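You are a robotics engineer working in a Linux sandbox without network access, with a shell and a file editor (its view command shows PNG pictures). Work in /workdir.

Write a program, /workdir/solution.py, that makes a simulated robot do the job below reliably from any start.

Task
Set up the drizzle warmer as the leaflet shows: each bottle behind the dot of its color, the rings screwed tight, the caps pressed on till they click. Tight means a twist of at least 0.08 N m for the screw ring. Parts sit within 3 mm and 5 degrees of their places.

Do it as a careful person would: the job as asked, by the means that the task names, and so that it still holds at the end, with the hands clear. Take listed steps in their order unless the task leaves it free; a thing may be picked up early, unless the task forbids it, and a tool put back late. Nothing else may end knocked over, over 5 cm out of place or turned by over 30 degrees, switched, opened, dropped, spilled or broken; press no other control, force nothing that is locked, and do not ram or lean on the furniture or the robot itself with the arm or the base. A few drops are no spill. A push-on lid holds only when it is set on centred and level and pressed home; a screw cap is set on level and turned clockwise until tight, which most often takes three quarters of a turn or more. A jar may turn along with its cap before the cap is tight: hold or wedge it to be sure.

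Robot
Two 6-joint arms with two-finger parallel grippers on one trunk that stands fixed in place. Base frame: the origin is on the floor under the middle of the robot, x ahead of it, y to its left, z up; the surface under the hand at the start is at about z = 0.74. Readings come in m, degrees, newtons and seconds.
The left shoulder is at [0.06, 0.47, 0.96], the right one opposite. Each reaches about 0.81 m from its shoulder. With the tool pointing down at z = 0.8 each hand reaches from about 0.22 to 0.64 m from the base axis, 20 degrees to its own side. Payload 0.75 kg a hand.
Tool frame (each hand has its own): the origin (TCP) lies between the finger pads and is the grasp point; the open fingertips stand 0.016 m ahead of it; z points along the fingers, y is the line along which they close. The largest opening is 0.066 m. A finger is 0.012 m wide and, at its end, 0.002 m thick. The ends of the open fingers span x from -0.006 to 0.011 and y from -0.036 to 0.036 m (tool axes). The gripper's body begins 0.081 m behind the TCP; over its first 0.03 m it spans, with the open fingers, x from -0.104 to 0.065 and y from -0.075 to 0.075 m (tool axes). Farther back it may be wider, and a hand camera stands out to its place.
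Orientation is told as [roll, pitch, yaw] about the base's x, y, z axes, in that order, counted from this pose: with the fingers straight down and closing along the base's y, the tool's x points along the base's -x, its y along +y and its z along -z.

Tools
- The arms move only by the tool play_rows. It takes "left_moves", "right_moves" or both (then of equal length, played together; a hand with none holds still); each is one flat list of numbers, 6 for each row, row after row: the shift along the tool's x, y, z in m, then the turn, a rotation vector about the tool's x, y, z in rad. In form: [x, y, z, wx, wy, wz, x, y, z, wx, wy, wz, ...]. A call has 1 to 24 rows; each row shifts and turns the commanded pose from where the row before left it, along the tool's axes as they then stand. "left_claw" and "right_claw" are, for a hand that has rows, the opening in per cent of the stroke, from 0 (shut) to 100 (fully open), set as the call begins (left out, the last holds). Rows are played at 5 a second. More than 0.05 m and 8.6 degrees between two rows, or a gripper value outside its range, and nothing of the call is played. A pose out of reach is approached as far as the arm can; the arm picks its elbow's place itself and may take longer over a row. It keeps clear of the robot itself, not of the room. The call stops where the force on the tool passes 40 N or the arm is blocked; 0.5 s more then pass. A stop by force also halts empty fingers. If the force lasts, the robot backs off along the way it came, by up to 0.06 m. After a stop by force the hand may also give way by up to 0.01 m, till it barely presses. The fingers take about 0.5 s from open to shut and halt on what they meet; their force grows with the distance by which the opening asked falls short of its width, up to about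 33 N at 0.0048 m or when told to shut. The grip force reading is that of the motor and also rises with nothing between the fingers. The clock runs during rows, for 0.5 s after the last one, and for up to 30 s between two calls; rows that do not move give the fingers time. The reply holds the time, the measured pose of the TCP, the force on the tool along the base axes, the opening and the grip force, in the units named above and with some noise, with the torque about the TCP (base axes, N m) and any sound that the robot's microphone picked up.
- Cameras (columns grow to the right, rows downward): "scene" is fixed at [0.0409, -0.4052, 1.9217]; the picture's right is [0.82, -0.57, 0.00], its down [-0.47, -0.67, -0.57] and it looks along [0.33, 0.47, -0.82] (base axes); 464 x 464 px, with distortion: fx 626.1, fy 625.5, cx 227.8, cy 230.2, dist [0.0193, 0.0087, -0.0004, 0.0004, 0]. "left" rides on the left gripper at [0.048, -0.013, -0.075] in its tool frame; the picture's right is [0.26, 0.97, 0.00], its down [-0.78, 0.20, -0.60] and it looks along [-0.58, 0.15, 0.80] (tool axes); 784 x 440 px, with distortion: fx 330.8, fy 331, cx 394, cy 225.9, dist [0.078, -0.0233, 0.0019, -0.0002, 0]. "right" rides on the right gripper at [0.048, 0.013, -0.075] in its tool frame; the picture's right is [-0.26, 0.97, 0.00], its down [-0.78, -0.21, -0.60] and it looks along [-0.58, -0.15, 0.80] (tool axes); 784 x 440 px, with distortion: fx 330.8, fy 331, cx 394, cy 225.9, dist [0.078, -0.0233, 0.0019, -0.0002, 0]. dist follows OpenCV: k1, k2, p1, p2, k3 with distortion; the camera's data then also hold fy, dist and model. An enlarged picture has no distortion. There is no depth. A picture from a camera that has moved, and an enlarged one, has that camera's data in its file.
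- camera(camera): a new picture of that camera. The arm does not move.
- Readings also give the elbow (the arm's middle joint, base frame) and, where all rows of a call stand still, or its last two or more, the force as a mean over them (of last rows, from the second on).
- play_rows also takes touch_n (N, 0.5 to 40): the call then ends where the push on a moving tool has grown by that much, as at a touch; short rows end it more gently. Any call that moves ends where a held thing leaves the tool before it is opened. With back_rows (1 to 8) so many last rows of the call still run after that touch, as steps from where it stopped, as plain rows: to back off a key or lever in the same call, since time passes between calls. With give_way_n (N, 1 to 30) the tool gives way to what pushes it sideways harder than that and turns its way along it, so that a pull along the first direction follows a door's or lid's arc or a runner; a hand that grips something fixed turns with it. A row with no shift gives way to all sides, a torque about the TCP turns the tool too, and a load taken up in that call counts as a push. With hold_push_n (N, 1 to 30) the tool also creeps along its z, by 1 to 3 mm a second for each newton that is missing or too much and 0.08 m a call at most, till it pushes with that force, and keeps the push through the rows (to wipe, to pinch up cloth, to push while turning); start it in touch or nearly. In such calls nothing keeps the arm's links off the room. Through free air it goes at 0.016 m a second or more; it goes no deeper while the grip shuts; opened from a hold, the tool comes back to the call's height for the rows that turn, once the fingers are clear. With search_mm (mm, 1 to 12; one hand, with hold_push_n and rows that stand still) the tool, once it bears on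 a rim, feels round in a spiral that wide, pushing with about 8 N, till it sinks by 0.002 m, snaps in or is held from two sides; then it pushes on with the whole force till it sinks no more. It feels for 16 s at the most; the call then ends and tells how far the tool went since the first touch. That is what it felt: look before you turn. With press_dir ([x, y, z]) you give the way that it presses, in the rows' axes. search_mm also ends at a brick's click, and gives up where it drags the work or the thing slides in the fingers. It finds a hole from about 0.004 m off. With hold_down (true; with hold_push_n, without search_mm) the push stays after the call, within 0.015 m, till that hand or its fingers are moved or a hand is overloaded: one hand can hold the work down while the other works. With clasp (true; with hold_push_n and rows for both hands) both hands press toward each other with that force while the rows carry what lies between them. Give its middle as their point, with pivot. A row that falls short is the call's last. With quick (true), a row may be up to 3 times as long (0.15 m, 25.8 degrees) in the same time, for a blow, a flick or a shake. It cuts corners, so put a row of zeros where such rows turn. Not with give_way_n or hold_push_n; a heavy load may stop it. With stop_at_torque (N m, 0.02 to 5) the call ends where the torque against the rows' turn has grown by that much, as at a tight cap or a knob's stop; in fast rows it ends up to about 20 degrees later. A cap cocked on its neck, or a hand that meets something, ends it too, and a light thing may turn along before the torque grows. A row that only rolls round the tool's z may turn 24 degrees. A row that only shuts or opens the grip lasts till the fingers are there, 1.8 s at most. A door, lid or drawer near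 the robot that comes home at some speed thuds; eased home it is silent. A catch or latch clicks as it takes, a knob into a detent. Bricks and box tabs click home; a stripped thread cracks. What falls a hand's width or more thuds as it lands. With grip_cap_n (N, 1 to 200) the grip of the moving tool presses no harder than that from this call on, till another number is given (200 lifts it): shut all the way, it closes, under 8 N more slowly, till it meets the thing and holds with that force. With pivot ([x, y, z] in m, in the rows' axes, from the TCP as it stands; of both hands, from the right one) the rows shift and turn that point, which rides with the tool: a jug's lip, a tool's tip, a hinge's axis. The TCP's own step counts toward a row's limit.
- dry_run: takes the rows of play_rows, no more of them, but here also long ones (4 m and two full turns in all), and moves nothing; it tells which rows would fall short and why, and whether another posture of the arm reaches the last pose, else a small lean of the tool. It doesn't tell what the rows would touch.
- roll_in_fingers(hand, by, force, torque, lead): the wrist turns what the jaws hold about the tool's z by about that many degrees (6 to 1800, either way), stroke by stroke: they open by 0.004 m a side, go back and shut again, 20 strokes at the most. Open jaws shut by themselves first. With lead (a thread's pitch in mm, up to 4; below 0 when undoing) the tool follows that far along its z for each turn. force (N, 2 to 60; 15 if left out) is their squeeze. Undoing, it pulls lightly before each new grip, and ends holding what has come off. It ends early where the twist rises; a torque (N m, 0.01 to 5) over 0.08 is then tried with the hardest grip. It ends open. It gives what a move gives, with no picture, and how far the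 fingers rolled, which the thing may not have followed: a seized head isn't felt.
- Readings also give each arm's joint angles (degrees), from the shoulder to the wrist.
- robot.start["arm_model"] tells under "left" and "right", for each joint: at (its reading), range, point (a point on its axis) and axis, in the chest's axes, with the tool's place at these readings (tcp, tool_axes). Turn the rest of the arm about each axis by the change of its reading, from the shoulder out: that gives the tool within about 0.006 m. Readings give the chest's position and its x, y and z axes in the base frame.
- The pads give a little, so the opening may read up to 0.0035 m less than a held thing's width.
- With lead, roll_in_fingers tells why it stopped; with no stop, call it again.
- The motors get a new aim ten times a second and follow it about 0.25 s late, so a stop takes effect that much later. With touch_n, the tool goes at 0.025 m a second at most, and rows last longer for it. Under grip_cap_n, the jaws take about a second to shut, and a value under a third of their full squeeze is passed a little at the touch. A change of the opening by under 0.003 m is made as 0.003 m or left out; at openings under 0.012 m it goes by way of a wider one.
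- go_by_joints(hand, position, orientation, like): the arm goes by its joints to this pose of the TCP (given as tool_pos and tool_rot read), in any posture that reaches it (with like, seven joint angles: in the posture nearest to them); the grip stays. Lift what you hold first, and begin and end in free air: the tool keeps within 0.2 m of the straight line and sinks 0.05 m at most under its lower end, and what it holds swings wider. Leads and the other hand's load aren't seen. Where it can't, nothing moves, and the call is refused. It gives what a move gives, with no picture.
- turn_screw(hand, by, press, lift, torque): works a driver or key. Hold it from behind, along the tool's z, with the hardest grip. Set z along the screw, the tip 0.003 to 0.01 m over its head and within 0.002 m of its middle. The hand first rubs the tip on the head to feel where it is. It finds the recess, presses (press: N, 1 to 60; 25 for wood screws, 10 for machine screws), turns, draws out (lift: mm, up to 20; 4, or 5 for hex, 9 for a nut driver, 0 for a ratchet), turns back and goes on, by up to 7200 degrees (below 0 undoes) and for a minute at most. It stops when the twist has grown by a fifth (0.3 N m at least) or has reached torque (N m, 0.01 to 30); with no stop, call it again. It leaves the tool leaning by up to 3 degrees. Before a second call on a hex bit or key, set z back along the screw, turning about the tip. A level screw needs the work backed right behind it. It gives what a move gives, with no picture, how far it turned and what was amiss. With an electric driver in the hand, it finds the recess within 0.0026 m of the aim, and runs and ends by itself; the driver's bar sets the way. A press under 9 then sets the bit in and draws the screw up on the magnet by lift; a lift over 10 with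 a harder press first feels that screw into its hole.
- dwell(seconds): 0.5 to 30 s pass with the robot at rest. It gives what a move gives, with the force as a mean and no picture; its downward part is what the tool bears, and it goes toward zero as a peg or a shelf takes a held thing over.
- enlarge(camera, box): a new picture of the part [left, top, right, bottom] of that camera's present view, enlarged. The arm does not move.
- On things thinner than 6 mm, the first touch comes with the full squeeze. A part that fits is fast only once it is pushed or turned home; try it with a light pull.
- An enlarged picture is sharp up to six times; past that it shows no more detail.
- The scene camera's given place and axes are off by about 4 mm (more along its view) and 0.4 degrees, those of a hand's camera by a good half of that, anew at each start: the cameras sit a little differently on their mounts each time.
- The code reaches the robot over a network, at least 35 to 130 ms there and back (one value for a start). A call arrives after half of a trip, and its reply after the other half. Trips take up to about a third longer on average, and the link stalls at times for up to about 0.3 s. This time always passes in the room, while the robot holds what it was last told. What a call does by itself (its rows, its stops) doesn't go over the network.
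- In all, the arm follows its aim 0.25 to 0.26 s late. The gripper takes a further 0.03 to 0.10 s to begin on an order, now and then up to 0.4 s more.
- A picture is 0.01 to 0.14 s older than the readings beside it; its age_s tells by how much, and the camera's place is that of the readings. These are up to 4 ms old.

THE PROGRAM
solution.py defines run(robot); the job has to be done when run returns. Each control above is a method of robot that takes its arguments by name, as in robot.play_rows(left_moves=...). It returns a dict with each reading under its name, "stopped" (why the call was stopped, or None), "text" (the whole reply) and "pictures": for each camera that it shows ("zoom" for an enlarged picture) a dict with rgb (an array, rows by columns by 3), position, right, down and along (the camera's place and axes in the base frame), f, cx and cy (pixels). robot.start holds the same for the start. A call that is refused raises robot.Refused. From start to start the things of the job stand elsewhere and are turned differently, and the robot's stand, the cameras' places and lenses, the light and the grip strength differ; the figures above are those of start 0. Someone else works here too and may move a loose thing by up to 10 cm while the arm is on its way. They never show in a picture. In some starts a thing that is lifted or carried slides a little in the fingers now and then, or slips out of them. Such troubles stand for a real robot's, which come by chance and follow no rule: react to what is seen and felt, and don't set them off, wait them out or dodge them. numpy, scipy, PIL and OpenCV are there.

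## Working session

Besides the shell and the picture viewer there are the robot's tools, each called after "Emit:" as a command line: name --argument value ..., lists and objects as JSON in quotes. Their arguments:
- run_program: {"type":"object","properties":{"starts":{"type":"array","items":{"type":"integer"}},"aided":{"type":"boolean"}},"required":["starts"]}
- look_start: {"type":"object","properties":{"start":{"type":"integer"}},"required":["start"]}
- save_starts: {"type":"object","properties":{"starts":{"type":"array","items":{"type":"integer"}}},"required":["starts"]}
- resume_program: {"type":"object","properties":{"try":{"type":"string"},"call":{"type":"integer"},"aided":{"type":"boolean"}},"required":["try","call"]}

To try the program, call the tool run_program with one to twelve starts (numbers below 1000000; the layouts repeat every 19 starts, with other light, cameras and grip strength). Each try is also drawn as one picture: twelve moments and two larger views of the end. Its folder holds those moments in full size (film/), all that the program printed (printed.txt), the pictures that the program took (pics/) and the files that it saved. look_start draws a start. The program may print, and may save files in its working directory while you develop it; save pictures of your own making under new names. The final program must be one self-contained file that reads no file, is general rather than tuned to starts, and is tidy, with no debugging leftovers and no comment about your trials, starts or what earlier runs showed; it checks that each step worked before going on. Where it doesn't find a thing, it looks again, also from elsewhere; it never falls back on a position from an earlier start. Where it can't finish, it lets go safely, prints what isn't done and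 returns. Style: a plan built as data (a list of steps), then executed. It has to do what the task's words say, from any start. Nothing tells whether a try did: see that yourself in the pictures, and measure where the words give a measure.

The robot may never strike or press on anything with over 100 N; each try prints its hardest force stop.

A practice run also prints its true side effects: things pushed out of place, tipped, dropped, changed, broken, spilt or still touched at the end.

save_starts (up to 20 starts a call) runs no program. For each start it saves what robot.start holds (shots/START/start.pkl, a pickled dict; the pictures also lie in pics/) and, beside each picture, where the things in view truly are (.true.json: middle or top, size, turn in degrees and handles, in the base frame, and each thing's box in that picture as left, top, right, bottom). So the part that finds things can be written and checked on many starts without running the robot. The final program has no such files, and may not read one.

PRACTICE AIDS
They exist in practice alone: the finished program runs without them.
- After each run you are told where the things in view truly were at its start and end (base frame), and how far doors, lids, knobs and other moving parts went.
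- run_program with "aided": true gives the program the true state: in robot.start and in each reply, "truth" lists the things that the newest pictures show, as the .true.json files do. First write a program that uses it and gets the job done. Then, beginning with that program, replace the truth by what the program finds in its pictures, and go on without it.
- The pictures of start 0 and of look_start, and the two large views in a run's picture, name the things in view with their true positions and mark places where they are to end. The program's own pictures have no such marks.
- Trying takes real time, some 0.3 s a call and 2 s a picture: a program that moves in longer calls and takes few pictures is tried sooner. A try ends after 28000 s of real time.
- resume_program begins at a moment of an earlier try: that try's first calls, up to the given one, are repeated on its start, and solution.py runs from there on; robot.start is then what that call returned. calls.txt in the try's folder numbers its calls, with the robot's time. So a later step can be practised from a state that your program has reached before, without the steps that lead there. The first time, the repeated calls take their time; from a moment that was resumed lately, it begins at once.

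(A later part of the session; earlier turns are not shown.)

```bash
cd /workdir && head -12 runs/055_start32/log.txt | cut -c1-220; grep -n "take nozzle" runs/055_start32/log.txt; echo; head -50 runs/055_start36/log.txt | cut -c1-200; echo; sed -n '/take nozzle/,$p' runs/055_start34/log.txt | grep -v "look_over\|TRUE" | head -90 | cut -c1-200
```

```text
== 0 look over the table call 0 t 0 cpu 1 mem 110
  stock war82 cov81 lin85 sta91 bot78 bot77 bot69 bot68 rin79 rin77 rin71 rin69 cap80 cap80 cap80 cap79 the78 noz80 noz80 noz78 noz41 wall 0.650
    find nozzle [(0.49, 0)]
    find nozzle []
  inspect nozzle [ 395.6 -306.3  756.5] True [ 411.1 -300.3  756.5] lean 0
== 1 parts behind the warmer to the front call 61 t 90 cpu 44 mem 266
== 2 liner into the well call 61 t 90 cpu 46 mem 246
  take liner left [ 469.6  178.7  762.6] lean 0 pitch 7  cost 4.1 -> seat call 61
    f1 take liner sup 0.88 sh 0.64 d [ 0.0  0.7  0.1] [ 0.0  0.0 -0.1]
    took 49.4 off [ 0.3  0.0 -0.8]
    f2 check_hold liner sup 0.98 sh 0.67 d [-0.0 -0.6 -0.4] [ 0.2  0.0  0.2]
    f3 sight warmer sup 0.94 sh 0.30 d [ 0.6  0.5  0.2] [ 0.0  0.0  0.2]
65:  take nozzle left [393.9 -42.6 756.5] lean 0 pitch 15  cost 1.4 -> seat call 307
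66:    f23 take nozzle sup 0.65 sh 1.00 d [-3.1 -1.6  0.3] [ 0.0  0.0  0.0]
83:  take nozzle right [ 471.1 -205.7  756.5] lean 0 pitch 7  cost 4.8 -> [341.2 -16.2 740.0] call 351
84:    f32 take nozzle sup 0.61 sh 1.00 d [ 0.0 -0.2  0.2] [ 0.0  0.0  0.0]
87:  take nozzle left [341.2 -16.2 756.5] lean 0 pitch 7  cost 0.7 -> seat call 380
88:    f34 take nozzle sup 0.68 sh 1.00 d [ 0.4  0.7  0.3] [ 0.0  0.0  0.0]
104:  take nozzle right [ 374.0 -213.3  756.5] lean 0 pitch 0  cost 5.2 -> [341.2 -20.0 740.0] call 426
105:    f43 take nozzle sup 0.61 sh 1.00 d [ 0.6 -0.3  0.1] [ 0.0  0.0  0.0]
108:  take nozzle left [341.2 -20.0 756.5] lean 0 pitch 15  cost 1.0 -> seat call 455
109:    f45 take nozzle sup 0.80 sh 1.00 d [-1.0  1.0  0.3] [ 0.0  0.0  0.0]

== 0 look over the table call 0 t 0 cpu 1 mem 110
  stock war77 cov69 lin84 sta74 bot68 bot68 bot62 bot47 rin78 rin78 rin77 rin67 cap78 cap76 cap70 cap48 the81 noz78 noz77 noz77 noz75 wall 0.660
    find cap [(0.75, 90)]
  inspect cap [ 247.7 -152.6  746.9] True [ 247.1 -152.2  746.7] lean 90
    find cap [(0.58, 90)]
    find cap []
  inspect cap [ 325.5 -150.8  747.0] True [ 320.8 -154.6  746.8] lean 90
== 1 parts behind the warmer to the front call 80 t 114 cpu 47 mem 289
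== 2 liner into the well call 80 t 114 cpu 49 mem 295
  take liner left [ 358.8  183.5  762.7] lean 0 pitch 0  cost 0.3 -> seat call 80
    f1 take liner sup 0.83 sh 0.66 d [ 0.3  0.5  0.1] [ 0.0  0.0 -0.1]
    took 49.5 off [ 0.3  0.0 -0.0]
    f2 check_hold liner sup 0.96 sh 0.67 d [-0.0 -0.4 -0.1] [ 0.2  0.1 -0.0]
    f3 sight warmer sup 0.97 sh 0.31 d [ 0.2  0.2 -0.0] [ 0.0  0.0  0.0]
    tip_in [ -2.2   0.3 -15.9] [ 0.2  0.5 -0.4] F [-15.2   8.3  -0.5]
    lower miss [ 2.0 -0.8  0.1] F [-9.0  5.9  2.4]
    f4 check_hold liner sup 0.93 sh 0.67 d [-0.2  0.2 -2.0] [ 0.8 -0.0  0.3]
    f5 leave_in_well liner sup 0.85 sh 0.66 d [-0.8  0.4  0.2] [ 0.2 -0.2 -0.0]
== 3 cover onto the liner call 123 t 159 cpu 50 mem 259
  take cover left [ 260.4  206.2  746.5] lean 0 pitch -7 * cost 2.4 -> seat call 123
    f6 take cover sup 0.88 sh 0.72 d [-0.4 -0.2 -0.2] [ 0.0  0.0 -0.0]
    took 17.4 off [ 0.1  0.0 -0.4]
    f7 check_hold cover sup 0.82 sh 0.43 d [-0.4 -0.1 -0.0] [-0.1  0.0  0.1]
    f8 sight warmer sup 0.63 sh 0.14 d [-1.7  0.0 -0.0] [ 0.0  0.0 -0.1]
    tip_in [-0.2  0.1 -7.7] [ 0.1  0.1 -0.1] F [18.6 -9.8 -3.3]
    lower miss [-1.0  0.4 -4.4] F [13.4 -6.9  3.5]
    f9 check_hold cover sup 0.85 sh 0.42 d [ 0.2  0.2 -0.3] [ 0.2  0.3 -0.0]
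    f10 leave_in_well cover sup 0.89 sh 0.72 d [ 1.1 -0.4  0.4] [ 0.0 -0.0 -0.0]
== 4 parts behind the bottles to the front call 158 t 191 cpu 51 mem 301
== 5 bottle behind dot 1 call 158 t 191 cpu 53 mem 355
  take bottle left [ 382.6  392.2  795.0] lean 0 pitch 0  cost 0.0 -> seat call 158
    f11 take bottle sup 0.70 sh 1.00 d [ 0.2 -0.1 -0.2] [ 0.0  0.0  0.2]
    ! 169 left stopped in row 3 (left hand): the held thing left the tool; the commanded pose is now the 
    opening 0.0
bottle behind dot 1: the bottle slipped out of the fingers
    ! 170 left stopped (left hand): the held thing left the tool; the commanded pose is now the measured 
== 6 bottle behind dot 2 call 172 t 208 cpu 54 mem 289
bottle behind dot 2: no way is open to bring a bottle to its place
== 7 bottle behind dot 3 call 175 t 211 cpu 54 mem 290
bottle behind dot 3: no way is open to bring a bottle to its place
== 8 bottle behind dot 4 call 178 t 215 cpu 54 mem 284
bottle behind dot 4: no way is open to bring a bottle to its place
== 5 bottle behind dot 1 call 181 t 219 cpu 55 mem 287
bottle behind dot 1: the left arm finds no free way
== 6 bottle behind dot 2 call 184 t 222 cpu 55 mem 288
bottle behind dot 2: the left arm finds no free way
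== 7 bottle behind dot 3 call 187 t 226 cpu 56 mem 289
bottle behind dot 3: no camera can be brought near enough
== 8 bottle behind dot 4 call 190 t 230 cpu 56 mem 286
bottle behind dot 4: the left arm finds no free way

  take nozzle left [393.8 -35.1 756.5] lean 0 pitch 15  cost 1.3 -> seat call 380
    f25 take nozzle sup 0.81 sh 1.00 d [-1.7 -1.6  0.3] [ 0.0  0.0  0.0]
    took 18.8 off [-0.4  0.0  0.1]
    f26 check_hold nozzle sup 0.90 sh 0.77 d [-0.7  0.2  0.0] [ 0.3 -0.3  0.0]
    f27 sight_top neck sup 0.83 sh 1.00 d [ 1.3  2.0  0.0] [ 0.0  0.0  0.0]
    set_on [-0.7 -0.2 -6.8] F [-5.5  1.6  3.4]
    f28 check_hold nozzle sup 0.88 sh 0.76 d [-0.2  0.0  0.5] [ 0.1  0.1 -0.0]
    yaw 0.4 of -81.0
== 10 nozzle onto bottle 2 call 422 t 490 cpu 62 mem 299
  take nozzle right [ 361.7 -213.7  756.5] lean 0 pitch 7  cost 6.2 -> [340.0 -12.5 740.0] call 422
    f34 take nozzle sup 0.62 sh 1.00 d [-0.5  0.5  0.2] [ 0.0  0.0  0.0]
    took 18.3 off [ 0.1  0.0 -0.2]
    f35 check_hold nozzle sup 0.89 sh 0.76 d [-0.2 -0.1  1.0] [-0.0  0.3 -0.0]
  take nozzle left [340.0 -12.5 756.5] lean 0 pitch 22  cost 2.0 -> seat call 454
    f36 take nozzle sup 0.84 sh 1.00 d [ 0.3  1.5  0.3] [ 0.0  0.0  0.0]
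    settle left [-0.9  0.2 -1.3]
    took 18.6 off [ 1.2  0.0  0.5]
    f37 check_hold nozzle sup 0.90 sh 0.80 d [ 0.4 -0.1 -0.4] [ 0.1 -0.5  0.0]
    f38 sight_top neck sup 0.68 sh 0.86 d [-0.5  2.4  0.0] [ 0.0  0.0  0.0]
    settle left [-0.5 -0.6 -0.2]
    drop miss [-2.8 -0.4 -7.7]
    set_on [ 2.9  0.3  0.7] F [ 3.2 -0.8  8.8]
    f39 check_hold nozzle sup 0.87 sh 0.80 d [-0.3 -0.1  0.2] [ 0.1  1.7 -0.0]
    f40 sight_top neck sup 0.72 sh 0.91 d [-1.2 -1.9  0.0] [ 0.0  0.0  0.0]
    settle left [-0.0  0.0  1.8]
    set_on [ 0.2 -0.2 -6.9] F [ 2.0 -0.5  5.0]
    f41 check_hold nozzle sup 0.86 sh 0.79 d [-0.1  0.1  0.1] [ 0.5  1.0  0.0]
    yaw -0.6 of -81.0
== 11 nozzle onto bottle 3 call 526 t 599 cpu 66 mem 250
  take nozzle right [ 571.2 -199.0  756.5] lean 0 pitch 15  cost 8.4 -> [378.8 -56.2 740.0] call 526
    f47 take nozzle sup 0.69 sh 1.00 d [-1.1  0.7  0.2] [ 0.0  0.0  0.0]
    took 18.3 off [-0.7  0.0 -1.2]
    f48 check_hold nozzle sup 0.89 sh 0.74 d [-0.1  0.0  0.2] [ 0.3 -0.0  0.0]
  take nozzle left [378.8 -56.2 756.5] lean 0 pitch 30  cost 3.9 -> seat call 552
    f49 take nozzle sup 0.80 sh 0.76 d [ 0.9  2.0  0.4] [ 0.0  0.0  0.0]
    took 18.6 off [-2.1  0.0 -0.7]
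    f50 check_hold nozzle sup 0.89 sh 0.70 d [ 0.7 -0.1 -0.5] [ 0.2 -0.6  0.0]
    f51 sight_top neck sup 0.85 sh 0.86 d [-0.6  4.4 -0.1] [ 0.0  0.0  0.0]
    drop miss [-1.0  0.1 -6.9]
    set_on [ 1.0 -0.1 -0.1] F [-8.0  3.5  7.6]
    f52 check_hold nozzle sup 0.86 sh 0.70 d [-0.0 -0.1  0.1] [-0.3  0.6 -0.0]
    f53 sight_top neck sup 0.88 sh 1.00 d [-0.9 -3.4 -0.1] [ 0.0  0.0  0.0]
    settle left [-0.7  0.6 -0.4]
    set_on [-0.5 -0.2 -6.5] F [ 0.6 -0.2  4.3]
    f54 check_hold nozzle sup 0.84 sh 0.70 d [-0.0  0.2 -0.1] [ 0.4  1.0  0.1]
    yaw 0.3 of -81.0
== 12 nozzle onto bottle 4 call 615 t 694 cpu 70 mem 247
  take nozzle right [586.2 -45.0 756.5] lean 0 pitch 30  cost 13.8 -> [448.8 -10.0 740.0] call 615
    f60 take nozzle sup 0.79 sh 0.98 d [-1.3  0.1  0.5] [ 0.0  0.0  0.0]
    drop miss [ 1.6  1.6  4.3]
    settle left [-0.2 -0.6 -1.3]
    took 18.6 off [ 0.5  0.0  0.2]
    f61 check_hold nozzle sup 0.86 sh 0.79 d [ 0.5  0.4 -0.0] [ 0.1  0.4  0.0]
  take nozzle left [448.8 -10.0 756.5] lean 0 pitch 38  cost 6.9 -> seat call 651
    f62 take nozzle sup 0.85 sh 0.61 d [ 1.0  0.8  0.3] [ 0.0  0.0  0.0]
    took 18.3 off [ 1.7  0.0 -0.9]
    f63 check_hold nozzle sup 0.85 sh 0.86 d [ 1.6 -0.6 -0.8] [ 0.1 -0.6  0.0]
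    f64 sight_top neck sup 0.92 sh 0.77 d [ 1.8  2.6  0.1] [ 0.0  0.0  0.0]
    settle left [-0.5 -0.5 -0.9]
    drop miss [-2.1  0.9 -7.6]
    set_on [ 2.2 -1.0  0.6] F [-1.2  1.0  7.4]
    f65 check_hold nozzle sup 0.88 sh 0.85 d [-0.1  0.1 -0.1] [ 0.4  1.9  0.0]
    f66 sight_top neck sup 0.89 sh 0.81 d [-1.1 -1.5  0.0] [ 0.0  0.0  0.0]
    set_on [-0.3 -0.4 -5.4] F [-7.4  5.0  4.1]
    f67 check_hold nozzle sup 0.84 sh 0.90 d [ 0.1 -0.1 -2.0] [ 0.3  0.9 -0.0]
    f68 sight_top neck sup 0.91 sh 0.47 d [-0.1 -0.3  0.0] [ 0.0  0.0  0.0]
    drop miss [-0.9  0.2 -6.6]
    set_on [ 2.1 -0.6 -0.4] F [-8.9  6.9  6.8]
    f69 check_hold nozzle sup 0.77 sh 0.91 d [-0.9  0.3 -0.1] [ 2.0  5.7 -0.0]
    f70 sight_top neck sup 0.93 sh 0.30 d [ 0.4 -0.1  0.0] [ 0.0  0.0  0.0]
    set_on [-0.5 -0.4 -4.3] F [ 1.7  0.7  6.0]
    f71 check_hold nozzle sup 0.77 sh 0.93 d [-0.2  0.1 -3.3] [ 0.7  1.3 -0.0]
    f72 sight_top neck sup 0.99 sh 0.22 d [ 0.1 -0.1  0.0] [ 0.0  0.0  0.0]
    ! 748 left stopped (left hand): the held thing left the tool; the commanded pose is now the measured 
nozzle onto bottle 4: the nozzle slipped out of the fingers
== 12 nozzle onto bottle 4 call 751 t 830 cpu 72 mem 270
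    find nozzle []
    f73 sightings nozzle sup 0.33 sh 1.00 d [ 0.2  1.6 -0.3] [ 3.9  1.5 -0.0]
    find nozzle []
  inspect nozzle [ 650.8  112.5  886.5] False [ 650.8  112.5  899.4] lean 0
    find nozzle [(0.49, 105), (0.44, 105), (0.4, 105)]
    f74 sightings nozzle sup 0.48 sh 0.15 d [ 0.4  0.7 -1.5] [ 2.7 -1.8  0.0]
    find nozzle [(0.38, 105)]
    find nozzle [(0.34, 105)]
    f75 sightings nozzle sup 0.00 sh 0.00 d [ 0.0  0.0  0.0] [ 0.0  0.0  0.0]
    find nozzle [(0.38, 105)]
  inspect nozzle [ 738.4  156.0  747.8] False [ 650.8  112.5  899.4] lean 0
    find nozzle [(0.51, 105)]
    f76 sightings nozzle sup 0.58 sh 0.27 d [ 0.8  1.4 -0.7] [ 1.8 -3.5  0.0]
    find nozzle [(0.58, 105)]
```

```bash
cd /workdir && cat src/46_find.py src/45_map.py
```

```text
# ---------------------------------------------------------------------------------------------
# Finding things
# ---------------------------------------------------------------------------------------------

SEEN = 0.62


class Thing:
    """A part of the kit.

    `support` tells how well its outline was seen, `slot` which dot it belongs to, `seat` where it is being put.
    """

    def __init__(self, kind, pose, support=1.0):
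        self.kind, self.pose, self.support = kind, pose, support
        self.slot, self.seat, self.placed, self.lost = None, None, False, False

    @property
    def points(self):
        return apply(self.pose, self.kind.shape.surface)

    @property
    def middle(self):
        return apply(self.pose, Z * self.kind.shape.height / 2)

    @property
    def solid(self):
        return self.kind.shape, self.pose

    @property
    def at_rest(self):
        """Whether it lies flat on the table."""
        return any(abs(self.pose[2, 2] - rest[2, 2]) < 0.03 and abs(self.pose[2, 3] - TABLE - rest[2, 3]) < 3 * MM
                   for rest in self.kind.rests)

    def shown_by(self, fit):
        """Whether a fit shows the thing; a weak one counts only right where the thing is expected."""
        return fit.support > self.kind.sure * (SEEN if norm((fit.pose - self.pose)[:3, 3]) < 3.5 * MM else 0.85)

    def covers(self, points, margin=0.0):
        """Whether points lie over the thing's bounding box, grown by a margin."""
        shape, offset = self.kind.shape, (np.asarray(points) - self.middle) * [1, 1, 0]
        if lean_of(self.pose) % np.pi < 20 * DEG and not self.kind.period:
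            return np.linalg.norm(offset, axis=-1) < shape.radius + margin
        return np.all(abs(offset @ self.pose[:3, :3]) < np.r_[shape.half, shape.height / 2] + margin, axis=-1)


def best_views(views, point, count, steep=0.0):
    """The views that show a point largest and most steeply."""
    def worth(view):
        shown = view.shows(point, 10) and not view.behind_fingers(point[None])[0]
        rise = unit(view.eye - point)[2]
        return shown * (rise > steep) * min(view.scale(point), 3000) * rise ** 2
    return [view for view in sorted(views, key=worth, reverse=True)[:count] if worth(view) > 0]


def on_table(thing, shift):
    """Freedoms of a thing that rests on the table, `shift` mm from where it is thought to be."""
    shape, standing = thing.kind.shape, abs(thing.pose[2, 2]) > 0.9
    spin = 0 if standing and not thing.kind.period else 0.08 * shift / max(shape.radius, shape.height / 2)
    return freedoms((shift, shift, 0.3), (0, 0, spin), lever=-thing.pose[:3, 2] * shape.height / 2)


def anyhow(thing, shift):
    """Freedoms of a thing that may lie in any way, `shift` mm from where it is thought to be."""
    shape, axes = thing.kind.shape, thing.pose[:3, :3]
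    levers = np.hypot([shape.half[1], shape.half[0], shape.half[0]], shape.height / 4)
    spins = shift * MM / DEG / levers * [1, 1, bool(thing.kind.period)]
    return freedoms([shift] * 3, spins, axes, -axes[:, 2] * shape.height * (1 if shape.long else 0.5))


def righted(thing, views):
    """A thing's pose; for a cap whose dark mouth shows at the wrong end, that pose turned end for end."""
    if thing.kind.name != "cap":
        return thing.pose
    votes, circle = 0.0, np.c_[np.cos(AROUND), np.sin(AROUND), np.zeros(len(AROUND))][::6]
    for view, (level, way) in itertools.product(views, ((0, -1), (CAP.height, 1))):
        end = apply(thing.pose, Z * level)
        facing = way * unit(view.eye - end) @ thing.pose[:3, 2]
        if facing > 0.35 and view.shows(end, 10) and not view.behind_fingers(end[None])[0]:
            inner, outer = (np.median(view.colours_at(apply(thing.pose, Z * level + circle * radius)).mean(1))
                            for radius in (2 * MM, 5.4 * MM))
            votes += way * facing * min(view.scale(end) / 2000, 1) * (np.clip(outer - inner, 0, 0.6) - 0.3)
    return thing.pose @ frame(Z * CAP.height, turn(Y * np.pi)) if votes > 0.04 else thing.pose


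def solids_round(thing, things):
    """The other things that may hide some of this one."""
    return [other.solid for other in things
            if other is not thing and other.covers(thing.middle, thing.kind.shape.radius + 0.04)]


class Search:
    """Looks for things on a patch of the table by matching their outlines as seen from above."""

    def __init__(self, views, grid):
        self.views, self.grid, self.fields = views, grid, {}
        self.close = grid.cell < MM
        self.bare, self.seen = bare_map(views, grid)
        self.open = grid.grown((self.bare < 0.9) & (self.seen > 0.2), 8 * MM)
        self.ruled_out = np.zeros(grid.shape, bool)

    def rule_out(self, cells):
        self.ruled_out |= cells
        self.open &= ~cells

    def field(self, level, blur):
        if level not in self.fields:
            self.fields[level] = edge_field(self.views, self.grid, TABLE + level * 3 * MM)
        field = self.fields[level] * ~self.ruled_out
        return blur * (cv2.GaussianBlur(field.real, (0, 0), 0.7 * blur) + 1j * cv2.GaussianBlur(field.imag, (0, 0), 0.7 * blur))

    def guesses(self, kind, rest, count):
        """The poses at which the outline of a kind, resting this way, matches best."""
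        shape, grid = kind.shape, self.grid
        eye = apply(inverse(rest), [1e-4, 1e-4, 5])
        edges = shape.edges(eye, 1.5 * MM)
        points, tangents = (np.vstack([edge[k] for edge in edges]) for k in (0, 1))
        shown = np.nonzero(~shape.hides(points, eye) & (abs(tangents @ rest[2, :3]) < 0.8))[0]
        shown = shown[np.linspace(0, len(shown) - 1, min(len(shown), 70)).astype(int)]
        points, angles = apply(rest, points[shown]), heading((tangents[shown] @ rest[:3, :3].T).T)
        levels, level = np.unique(np.rint(points[:, 2] / (3 * MM)).astype(int), return_inverse=True)
        stride = 3 if shape.long else 2 if shape.height > 0.05 else 1
        period = kind.period if abs(rest[2, 2]) > 0.9 else 2 * np.pi
        reach = np.linalg.norm(points[:, :2], axis=1).max()
        pad = int(reach / grid.cell) + 2
        fields = np.array([np.pad(self.field(k, stride), pad) for k in levels], np.complex64)
        rows, columns = np.nonzero(self.open[::stride, ::stride])
        centres = (rows * stride + pad) * fields.shape[2] + columns * stride + pad
        yaws = np.linspace(0, period, int(period * reach / (1.5 * (stride + 0.5) * grid.cell)) + 1, endpoint=False)
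        scores = np.zeros((len(yaws), len(centres)), np.float32)
        for score, yaw in zip(scores, yaws):
            steps = np.rint(points @ turn(Z * yaw).T / grid.cell).astype(int)
            for k, (dx, dy, _), angle in zip(level, steps, angles + yaw):
                score -= (fields[k].take(centres + dy * fields.shape[2] + dx) * np.complex64(np.exp(-2j * angle))).real
        best, found = scores.max(0, initial=0) / len(points), []
        while len(found) < count and best.max(initial=0) > 0.02:
            k = best.argmax()
            place = grid.floor[rows[k] * stride, columns[k] * stride]
            found.append(flat(*place, yaws[scores[:, k].argmax()]) @ rest)
            best[np.hypot(rows - rows[k], columns - columns[k]) * stride * grid.cell < 0.7 * shape.half.min()] = 0
        return found

    def tint_share(self, kind, pose):
        """How much of a thing's surface has the colour of its kind."""
        if kind.tint is None:
            return 1.0
        points = apply(pose, kind.shape.surface)
        points = points[points[:, 2] > points[:, 2].max() - 3 * MM]
        shares = []
        for view in best_views(self.views, points.mean(0), 4):
            tint = view.colours_at(points) - view.arm.table_tint
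            tint -= tint.mean(1, keepdims=True)
            shares.append(np.mean((unit(tint) @ kind.tint > 0.93) & (np.linalg.norm(tint, axis=1) > 0.18)))
        return np.median(shares) if shares else 0.0

    def find(self, kind, known, count, rests=None):
        """Up to `count` things of a kind that are not among the known ones, the likeliest first."""
        for thing in known:
            self.rule_out(self.grid.under(thing, 4 * MM))
        fits, large = [], kind.shape.long
        for rest in rests or kind.rests:
            for pose in self.guesses(kind, rest, count + (3 if kind.tint is not None or large else 8)):
                thing = Thing(kind, pose)
                if self.tint_share(kind, pose) > 0.25:
                    views = best_views(self.views, thing.middle, 5)
                    fit = Fit(kind.shape, pose, views, on_table(thing, 1.5), solids_round(thing, known), large or self.close)
                    fits.append(Thing(kind, righted(Thing(kind, fit.pose), views), fit.support))
        found = []
        for thing in sorted(fits, key=lambda thing: -thing.support):
            if not any(other.covers(thing.middle, 3 * MM) for other in found):
                found.append(thing)
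        return found[:count]


def straight_edges(view):
    """The rays to both ends of every long straight edge in a picture."""
    grey = cv2.cvtColor(view.rgb, cv2.COLOR_RGB2GRAY)
    ends = cv2.createLineSegmentDetector().detect(grey)[0].reshape(-1, 2, 2)
    u, v = np.clip(ends.mean(1), 0, view.size - 1).astype(int).T
    lengths = np.linalg.norm(ends[:, 0] - ends[:, 1], axis=1) * ~view.fingers[v, u]
    return view.rays(ends[np.argsort(-lengths)[:40]]).reshape(-1, 2, 3)


def poses_on_lines(views, near):
    """Poses with their x axis along an edge that two views may share, low over the table and near a point."""
    lines = []
    for (view, rays), (other, others) in itertools.combinations(zip(views, map(straight_edges, views)), 2):
        planes = np.cross(others[:, 0], others[:, 1])
        spans = (planes @ (other.eye - view.eye))[:, None, None] / np.einsum("pk,nek->pne", planes, rays)
        lines.extend((view.eye + spans[..., None] * rays).reshape(-1, 2, 3))
    middles, runs = np.mean(lines, axis=1), np.diff(lines, axis=1)[:, 0]
    along = unit(runs)
    across = unit(np.cross(Z, along))
    poses = np.tile(np.eye(4), (len(lines), 1, 1))
    poses[:, :3] = np.stack([along, across, np.cross(along, across), middles], axis=2)
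    return poses[(abs(middles[:, 2] - TABLE - 0.065) < 0.065) & (abs(along[:, 2]) < 0.45)
                 & (np.linalg.norm(middles - near, axis=1) < 0.2) & (np.linalg.norm(runs, axis=1) < 0.25)]


def best_matching(poses, samples, views, count):
    """The poses that lay most edge samples (as Shape.edges gives them) on edges; no two are alike."""
    points, tangents, outward, cue = samples
    scores = []
    for some in np.array_split(poses, len(poses) // 2000 + 1):
        at, ahead, out = (np.einsum("pij,nj->pni", some[:, :3, :3], points + 1e-4 * step) + some[:, None, :3, 3]
                          for step in (0, tangents, outward))
        total, seen = 0, len(points) / 2
        for view in views:
            spots = view.project(at)
            normals = (view.project(ahead) - spots)[..., ::-1] * [-1, 1]
            normals *= np.sign(((view.project(out) - spots) * normals).sum(-1, keepdims=True))
            bins = np.rint(heading(np.moveaxis(normals, -1, 0)) * BINS / (2 * np.pi)).astype(int) % BINS
            u, v = np.moveaxis(np.clip(np.rint(spots), 0, view.size - 1).astype(int), -1, 0)
            shown = view.shows(at, 3) & ~view.fingers[v, u] & (((view.eye - at) * some[:, None, :3, 2]).sum(-1) > 0)
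            total, seen = total + (edge_maps(view, cue, 1, 1)[bins, v, u] * shown).sum(1), seen + shown.sum(1)
        scores.extend(total / seen)
    places = np.sort(np.einsum("pij,nj->pni", poses[:, :3], np.c_[points, np.ones(len(points))]), axis=1)
    left, best = np.argsort(scores)[::-1], []
    while len(left) and len(best) < count:
        best.append(poses[left[0]])
        left = left[abs(places[left] - places[left[0]]).max((1, 2)) > 3 * MM]
    return np.array(best).reshape(-1, 4, 4)


def slanted_poses(shape, views, near):
    """Where a long part may lie at any slant: first one side of its rim is matched, then the other, then its ends."""
    rim = shape.edges(Z, 10 * MM)[0]
    x, y = rim[0][:, :2].T
    side, middle = frame(-rim[0][y.argmax()] * [0, 1, 1]), (abs(x) < 0.06)
    poses = poses_on_lines(views, near) @ side
    poses = np.vstack([poses, poses @ inverse(side) @ flat(0, 0, 0, np.pi) @ side])
    rolls = [inverse(side) @ frame(axes=turn(X * roll * DEG)) @ side for roll in range(-100, 101, 4)]
    slides = [frame(X * step * MM) for step in range(-110, 111, 2)]
    for changes, wanted, count in (([np.eye(4)], middle & (y > 0), 40), (rolls, middle, 12), (slides, abs(y) < 1, 8)):
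        poses = (poses[:, None] @ np.array(changes)).reshape(-1, 4, 4)
        poses = best_matching(poses, (*(part[wanted] for part in rim[:3]), rim[3]), views, count)
    return list(poses)
# ---------------------------------------------------------------------------------------------
# Maps of the table, pieced together from many views
# ---------------------------------------------------------------------------------------------

TINT_AXES = unit(np.array([[-1, 2, -1], [1, 0, -1.0]]))


class Grid:
    """Square cells over a patch of the table; rows run along y, columns along x."""

    def __init__(self, low, high, cell):
        self.low, self.cell = np.array(low[:2], float), cell
        self.size = np.ceil((np.array(high[:2]) - self.low) / (8 * cell)).astype(int) * 8
        self.shape = tuple(self.size[::-1])
        self.floor = self.points(TABLE)

    def points(self, height, stride=1):
        x, y = (low + (np.arange(0, n, stride) + (stride - 1) / 2) * self.cell for low, n in zip(self.low, self.size))
        return np.stack(np.broadcast_arrays(x, y[:, None], height), -1)

    def cells(self, points):
        """Row and column of points, clipped to the grid."""
        index = np.clip(np.rint((points[..., :2] - self.low) / self.cell).astype(int), 0, self.size - 1)
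        return index[..., 1], index[..., 0]

    def under(self, thing, margin):
        """Mask of the cells that a thing covers."""
        reach = thing.kind.shape.radius + thing.kind.shape.height / 2 + margin
        (top, bottom), (left, right) = self.cells(thing.middle + np.array([[-reach], [reach]]))
        mask, window = np.zeros(self.shape, bool), np.s_[top:bottom + 1, left:right + 1]
        mask[window] = thing.covers(self.floor[window], margin)
        return mask

    def grown(self, mask, margin):
        """A mask grown by a margin, or shrunk by a negative one."""
        if margin < 0:
            return ~self.grown(~mask, -margin)
        return cv2.distanceTransform((~mask).astype(np.uint8), cv2.DIST_L2, 5) * self.cell <= margin

    def warp(self, view, image, height):
        """An image of the view laid on a level plane, and how well the view sees each cell."""
        coarse = self.points(height, 4)
        away = view.eye - coarse
        span = np.linalg.norm(away, axis=-1)
        weight = np.clip(3 * away[..., 2] / span - 1.5, 0, 1) * np.minimum(view.focal[0] / span / 1000, 2) ** 2
        spots, weight = (cv2.resize(a.astype(np.float32), tuple(self.size))
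                         for a in (view.project(coarse), weight * view.shows(coarse, 6)))
        clear = cv2.remap((~view.fingers).astype(np.uint8), spots, None, cv2.INTER_NEAREST)
        return cv2.remap(image, spots, None, cv2.INTER_LINEAR), weight * cv2.erode(clear, np.ones((5, 5)))


def edge_field(views, grid, height):
    """Edges that lie at this height in all views, as complex numbers: clearness and doubled direction."""
    field, total = np.zeros(grid.shape, np.complex64), np.full(grid.shape, 0.3, np.float32)
    add = np.ones((1, 3), np.float32)
    for view in views:
        image, weight = grid.warp(view, view.colours, height)
        dx, dy = (cv2.Sobel(image, cv2.CV_32F, i, 1 - i, scale=0.125 * MM / grid.cell) for i in (1, 0))
        xx, xy, yy = (cv2.transform(product, add) for product in (dx * dx, dx * dy, dy * dy))
        power = xx + yy
        sharp = weight * power / (cv2.dilate(power, np.ones((5, 5))) + 1e-9) / (power + (1.5 * view.faint) ** 2)
        field += (xx - yy) * sharp + 2j * (xy * sharp)
        total += weight
    return field / total


def tints(view):
    """Every pixel's colour without its brightness."""
    colours = view.colours
    return colours - colours.mean(2, keepdims=True)


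def table_tint(views):
    """The commonest tint on the table's plane in these views."""
    grid = Grid((0.3, -0.25), (0.6, 0.6), 4 * MM)
    seen = np.vstack([image[weight > 0.1] for image, weight in (grid.warp(v, tints(v), TABLE) for v in views)])[::7]
    trials = seen[::len(seen) // 60]
    tint = max(trials, key=lambda t: (np.linalg.norm(seen - t, axis=1) < 0.04).sum())
    return np.median(seen[np.linalg.norm(seen - tint, axis=1) < 0.06], axis=0)


def bare_pixels(view):
    """1 where a picture shows smooth, table-coloured surface."""
    if "bare" not in view.cache:
        blur = max(1.0, view.focal[0] / 400)
        smooth = cv2.GaussianBlur(view.colours, (0, 0), blur)
        odd = np.linalg.norm((smooth - view.arm.table_tint) @ TINT_AXES.T / [0.055, 0.09], axis=2)
        rough = abs(smooth - cv2.GaussianBlur(smooth, (0, 0), 2 * blur)).max(2)
        bare = (odd < 1) & (cv2.blur(rough, (5, 5)) < 0.025)
        view.cache["bare"] = bare.astype(np.float32)
    return view.cache["bare"]


def bare_map(views, grid, things=()):
    """How bare each cell of the table looks where the things do not hide it, and how well it is seen."""
    total, weights = 0, np.float32(1e-6)
    for view in views:
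        layers = np.dstack([bare_pixels(view), np.ones(view.rgb.shape[:2], np.float32)])
        for thing in things:
            points = apply(thing.pose, thing.kind.shape.surface[::3])
            if view.shows(points).any():
                corners = cv2.convexHull(np.clip(view.project(points), -2000, 3000).astype(np.int32))
                cv2.fillConvexPoly(layers, corners, (0, 0))
                cv2.polylines(layers, [corners], True, (0, 0), 4 + int(3 * MM * view.scale(thing.middle)))
        image, weight = grid.warp(view, layers, TABLE)
        total, weights = total + image[..., 0] * weight, weights + image[..., 1] * weight
    return total / weights, weights
```

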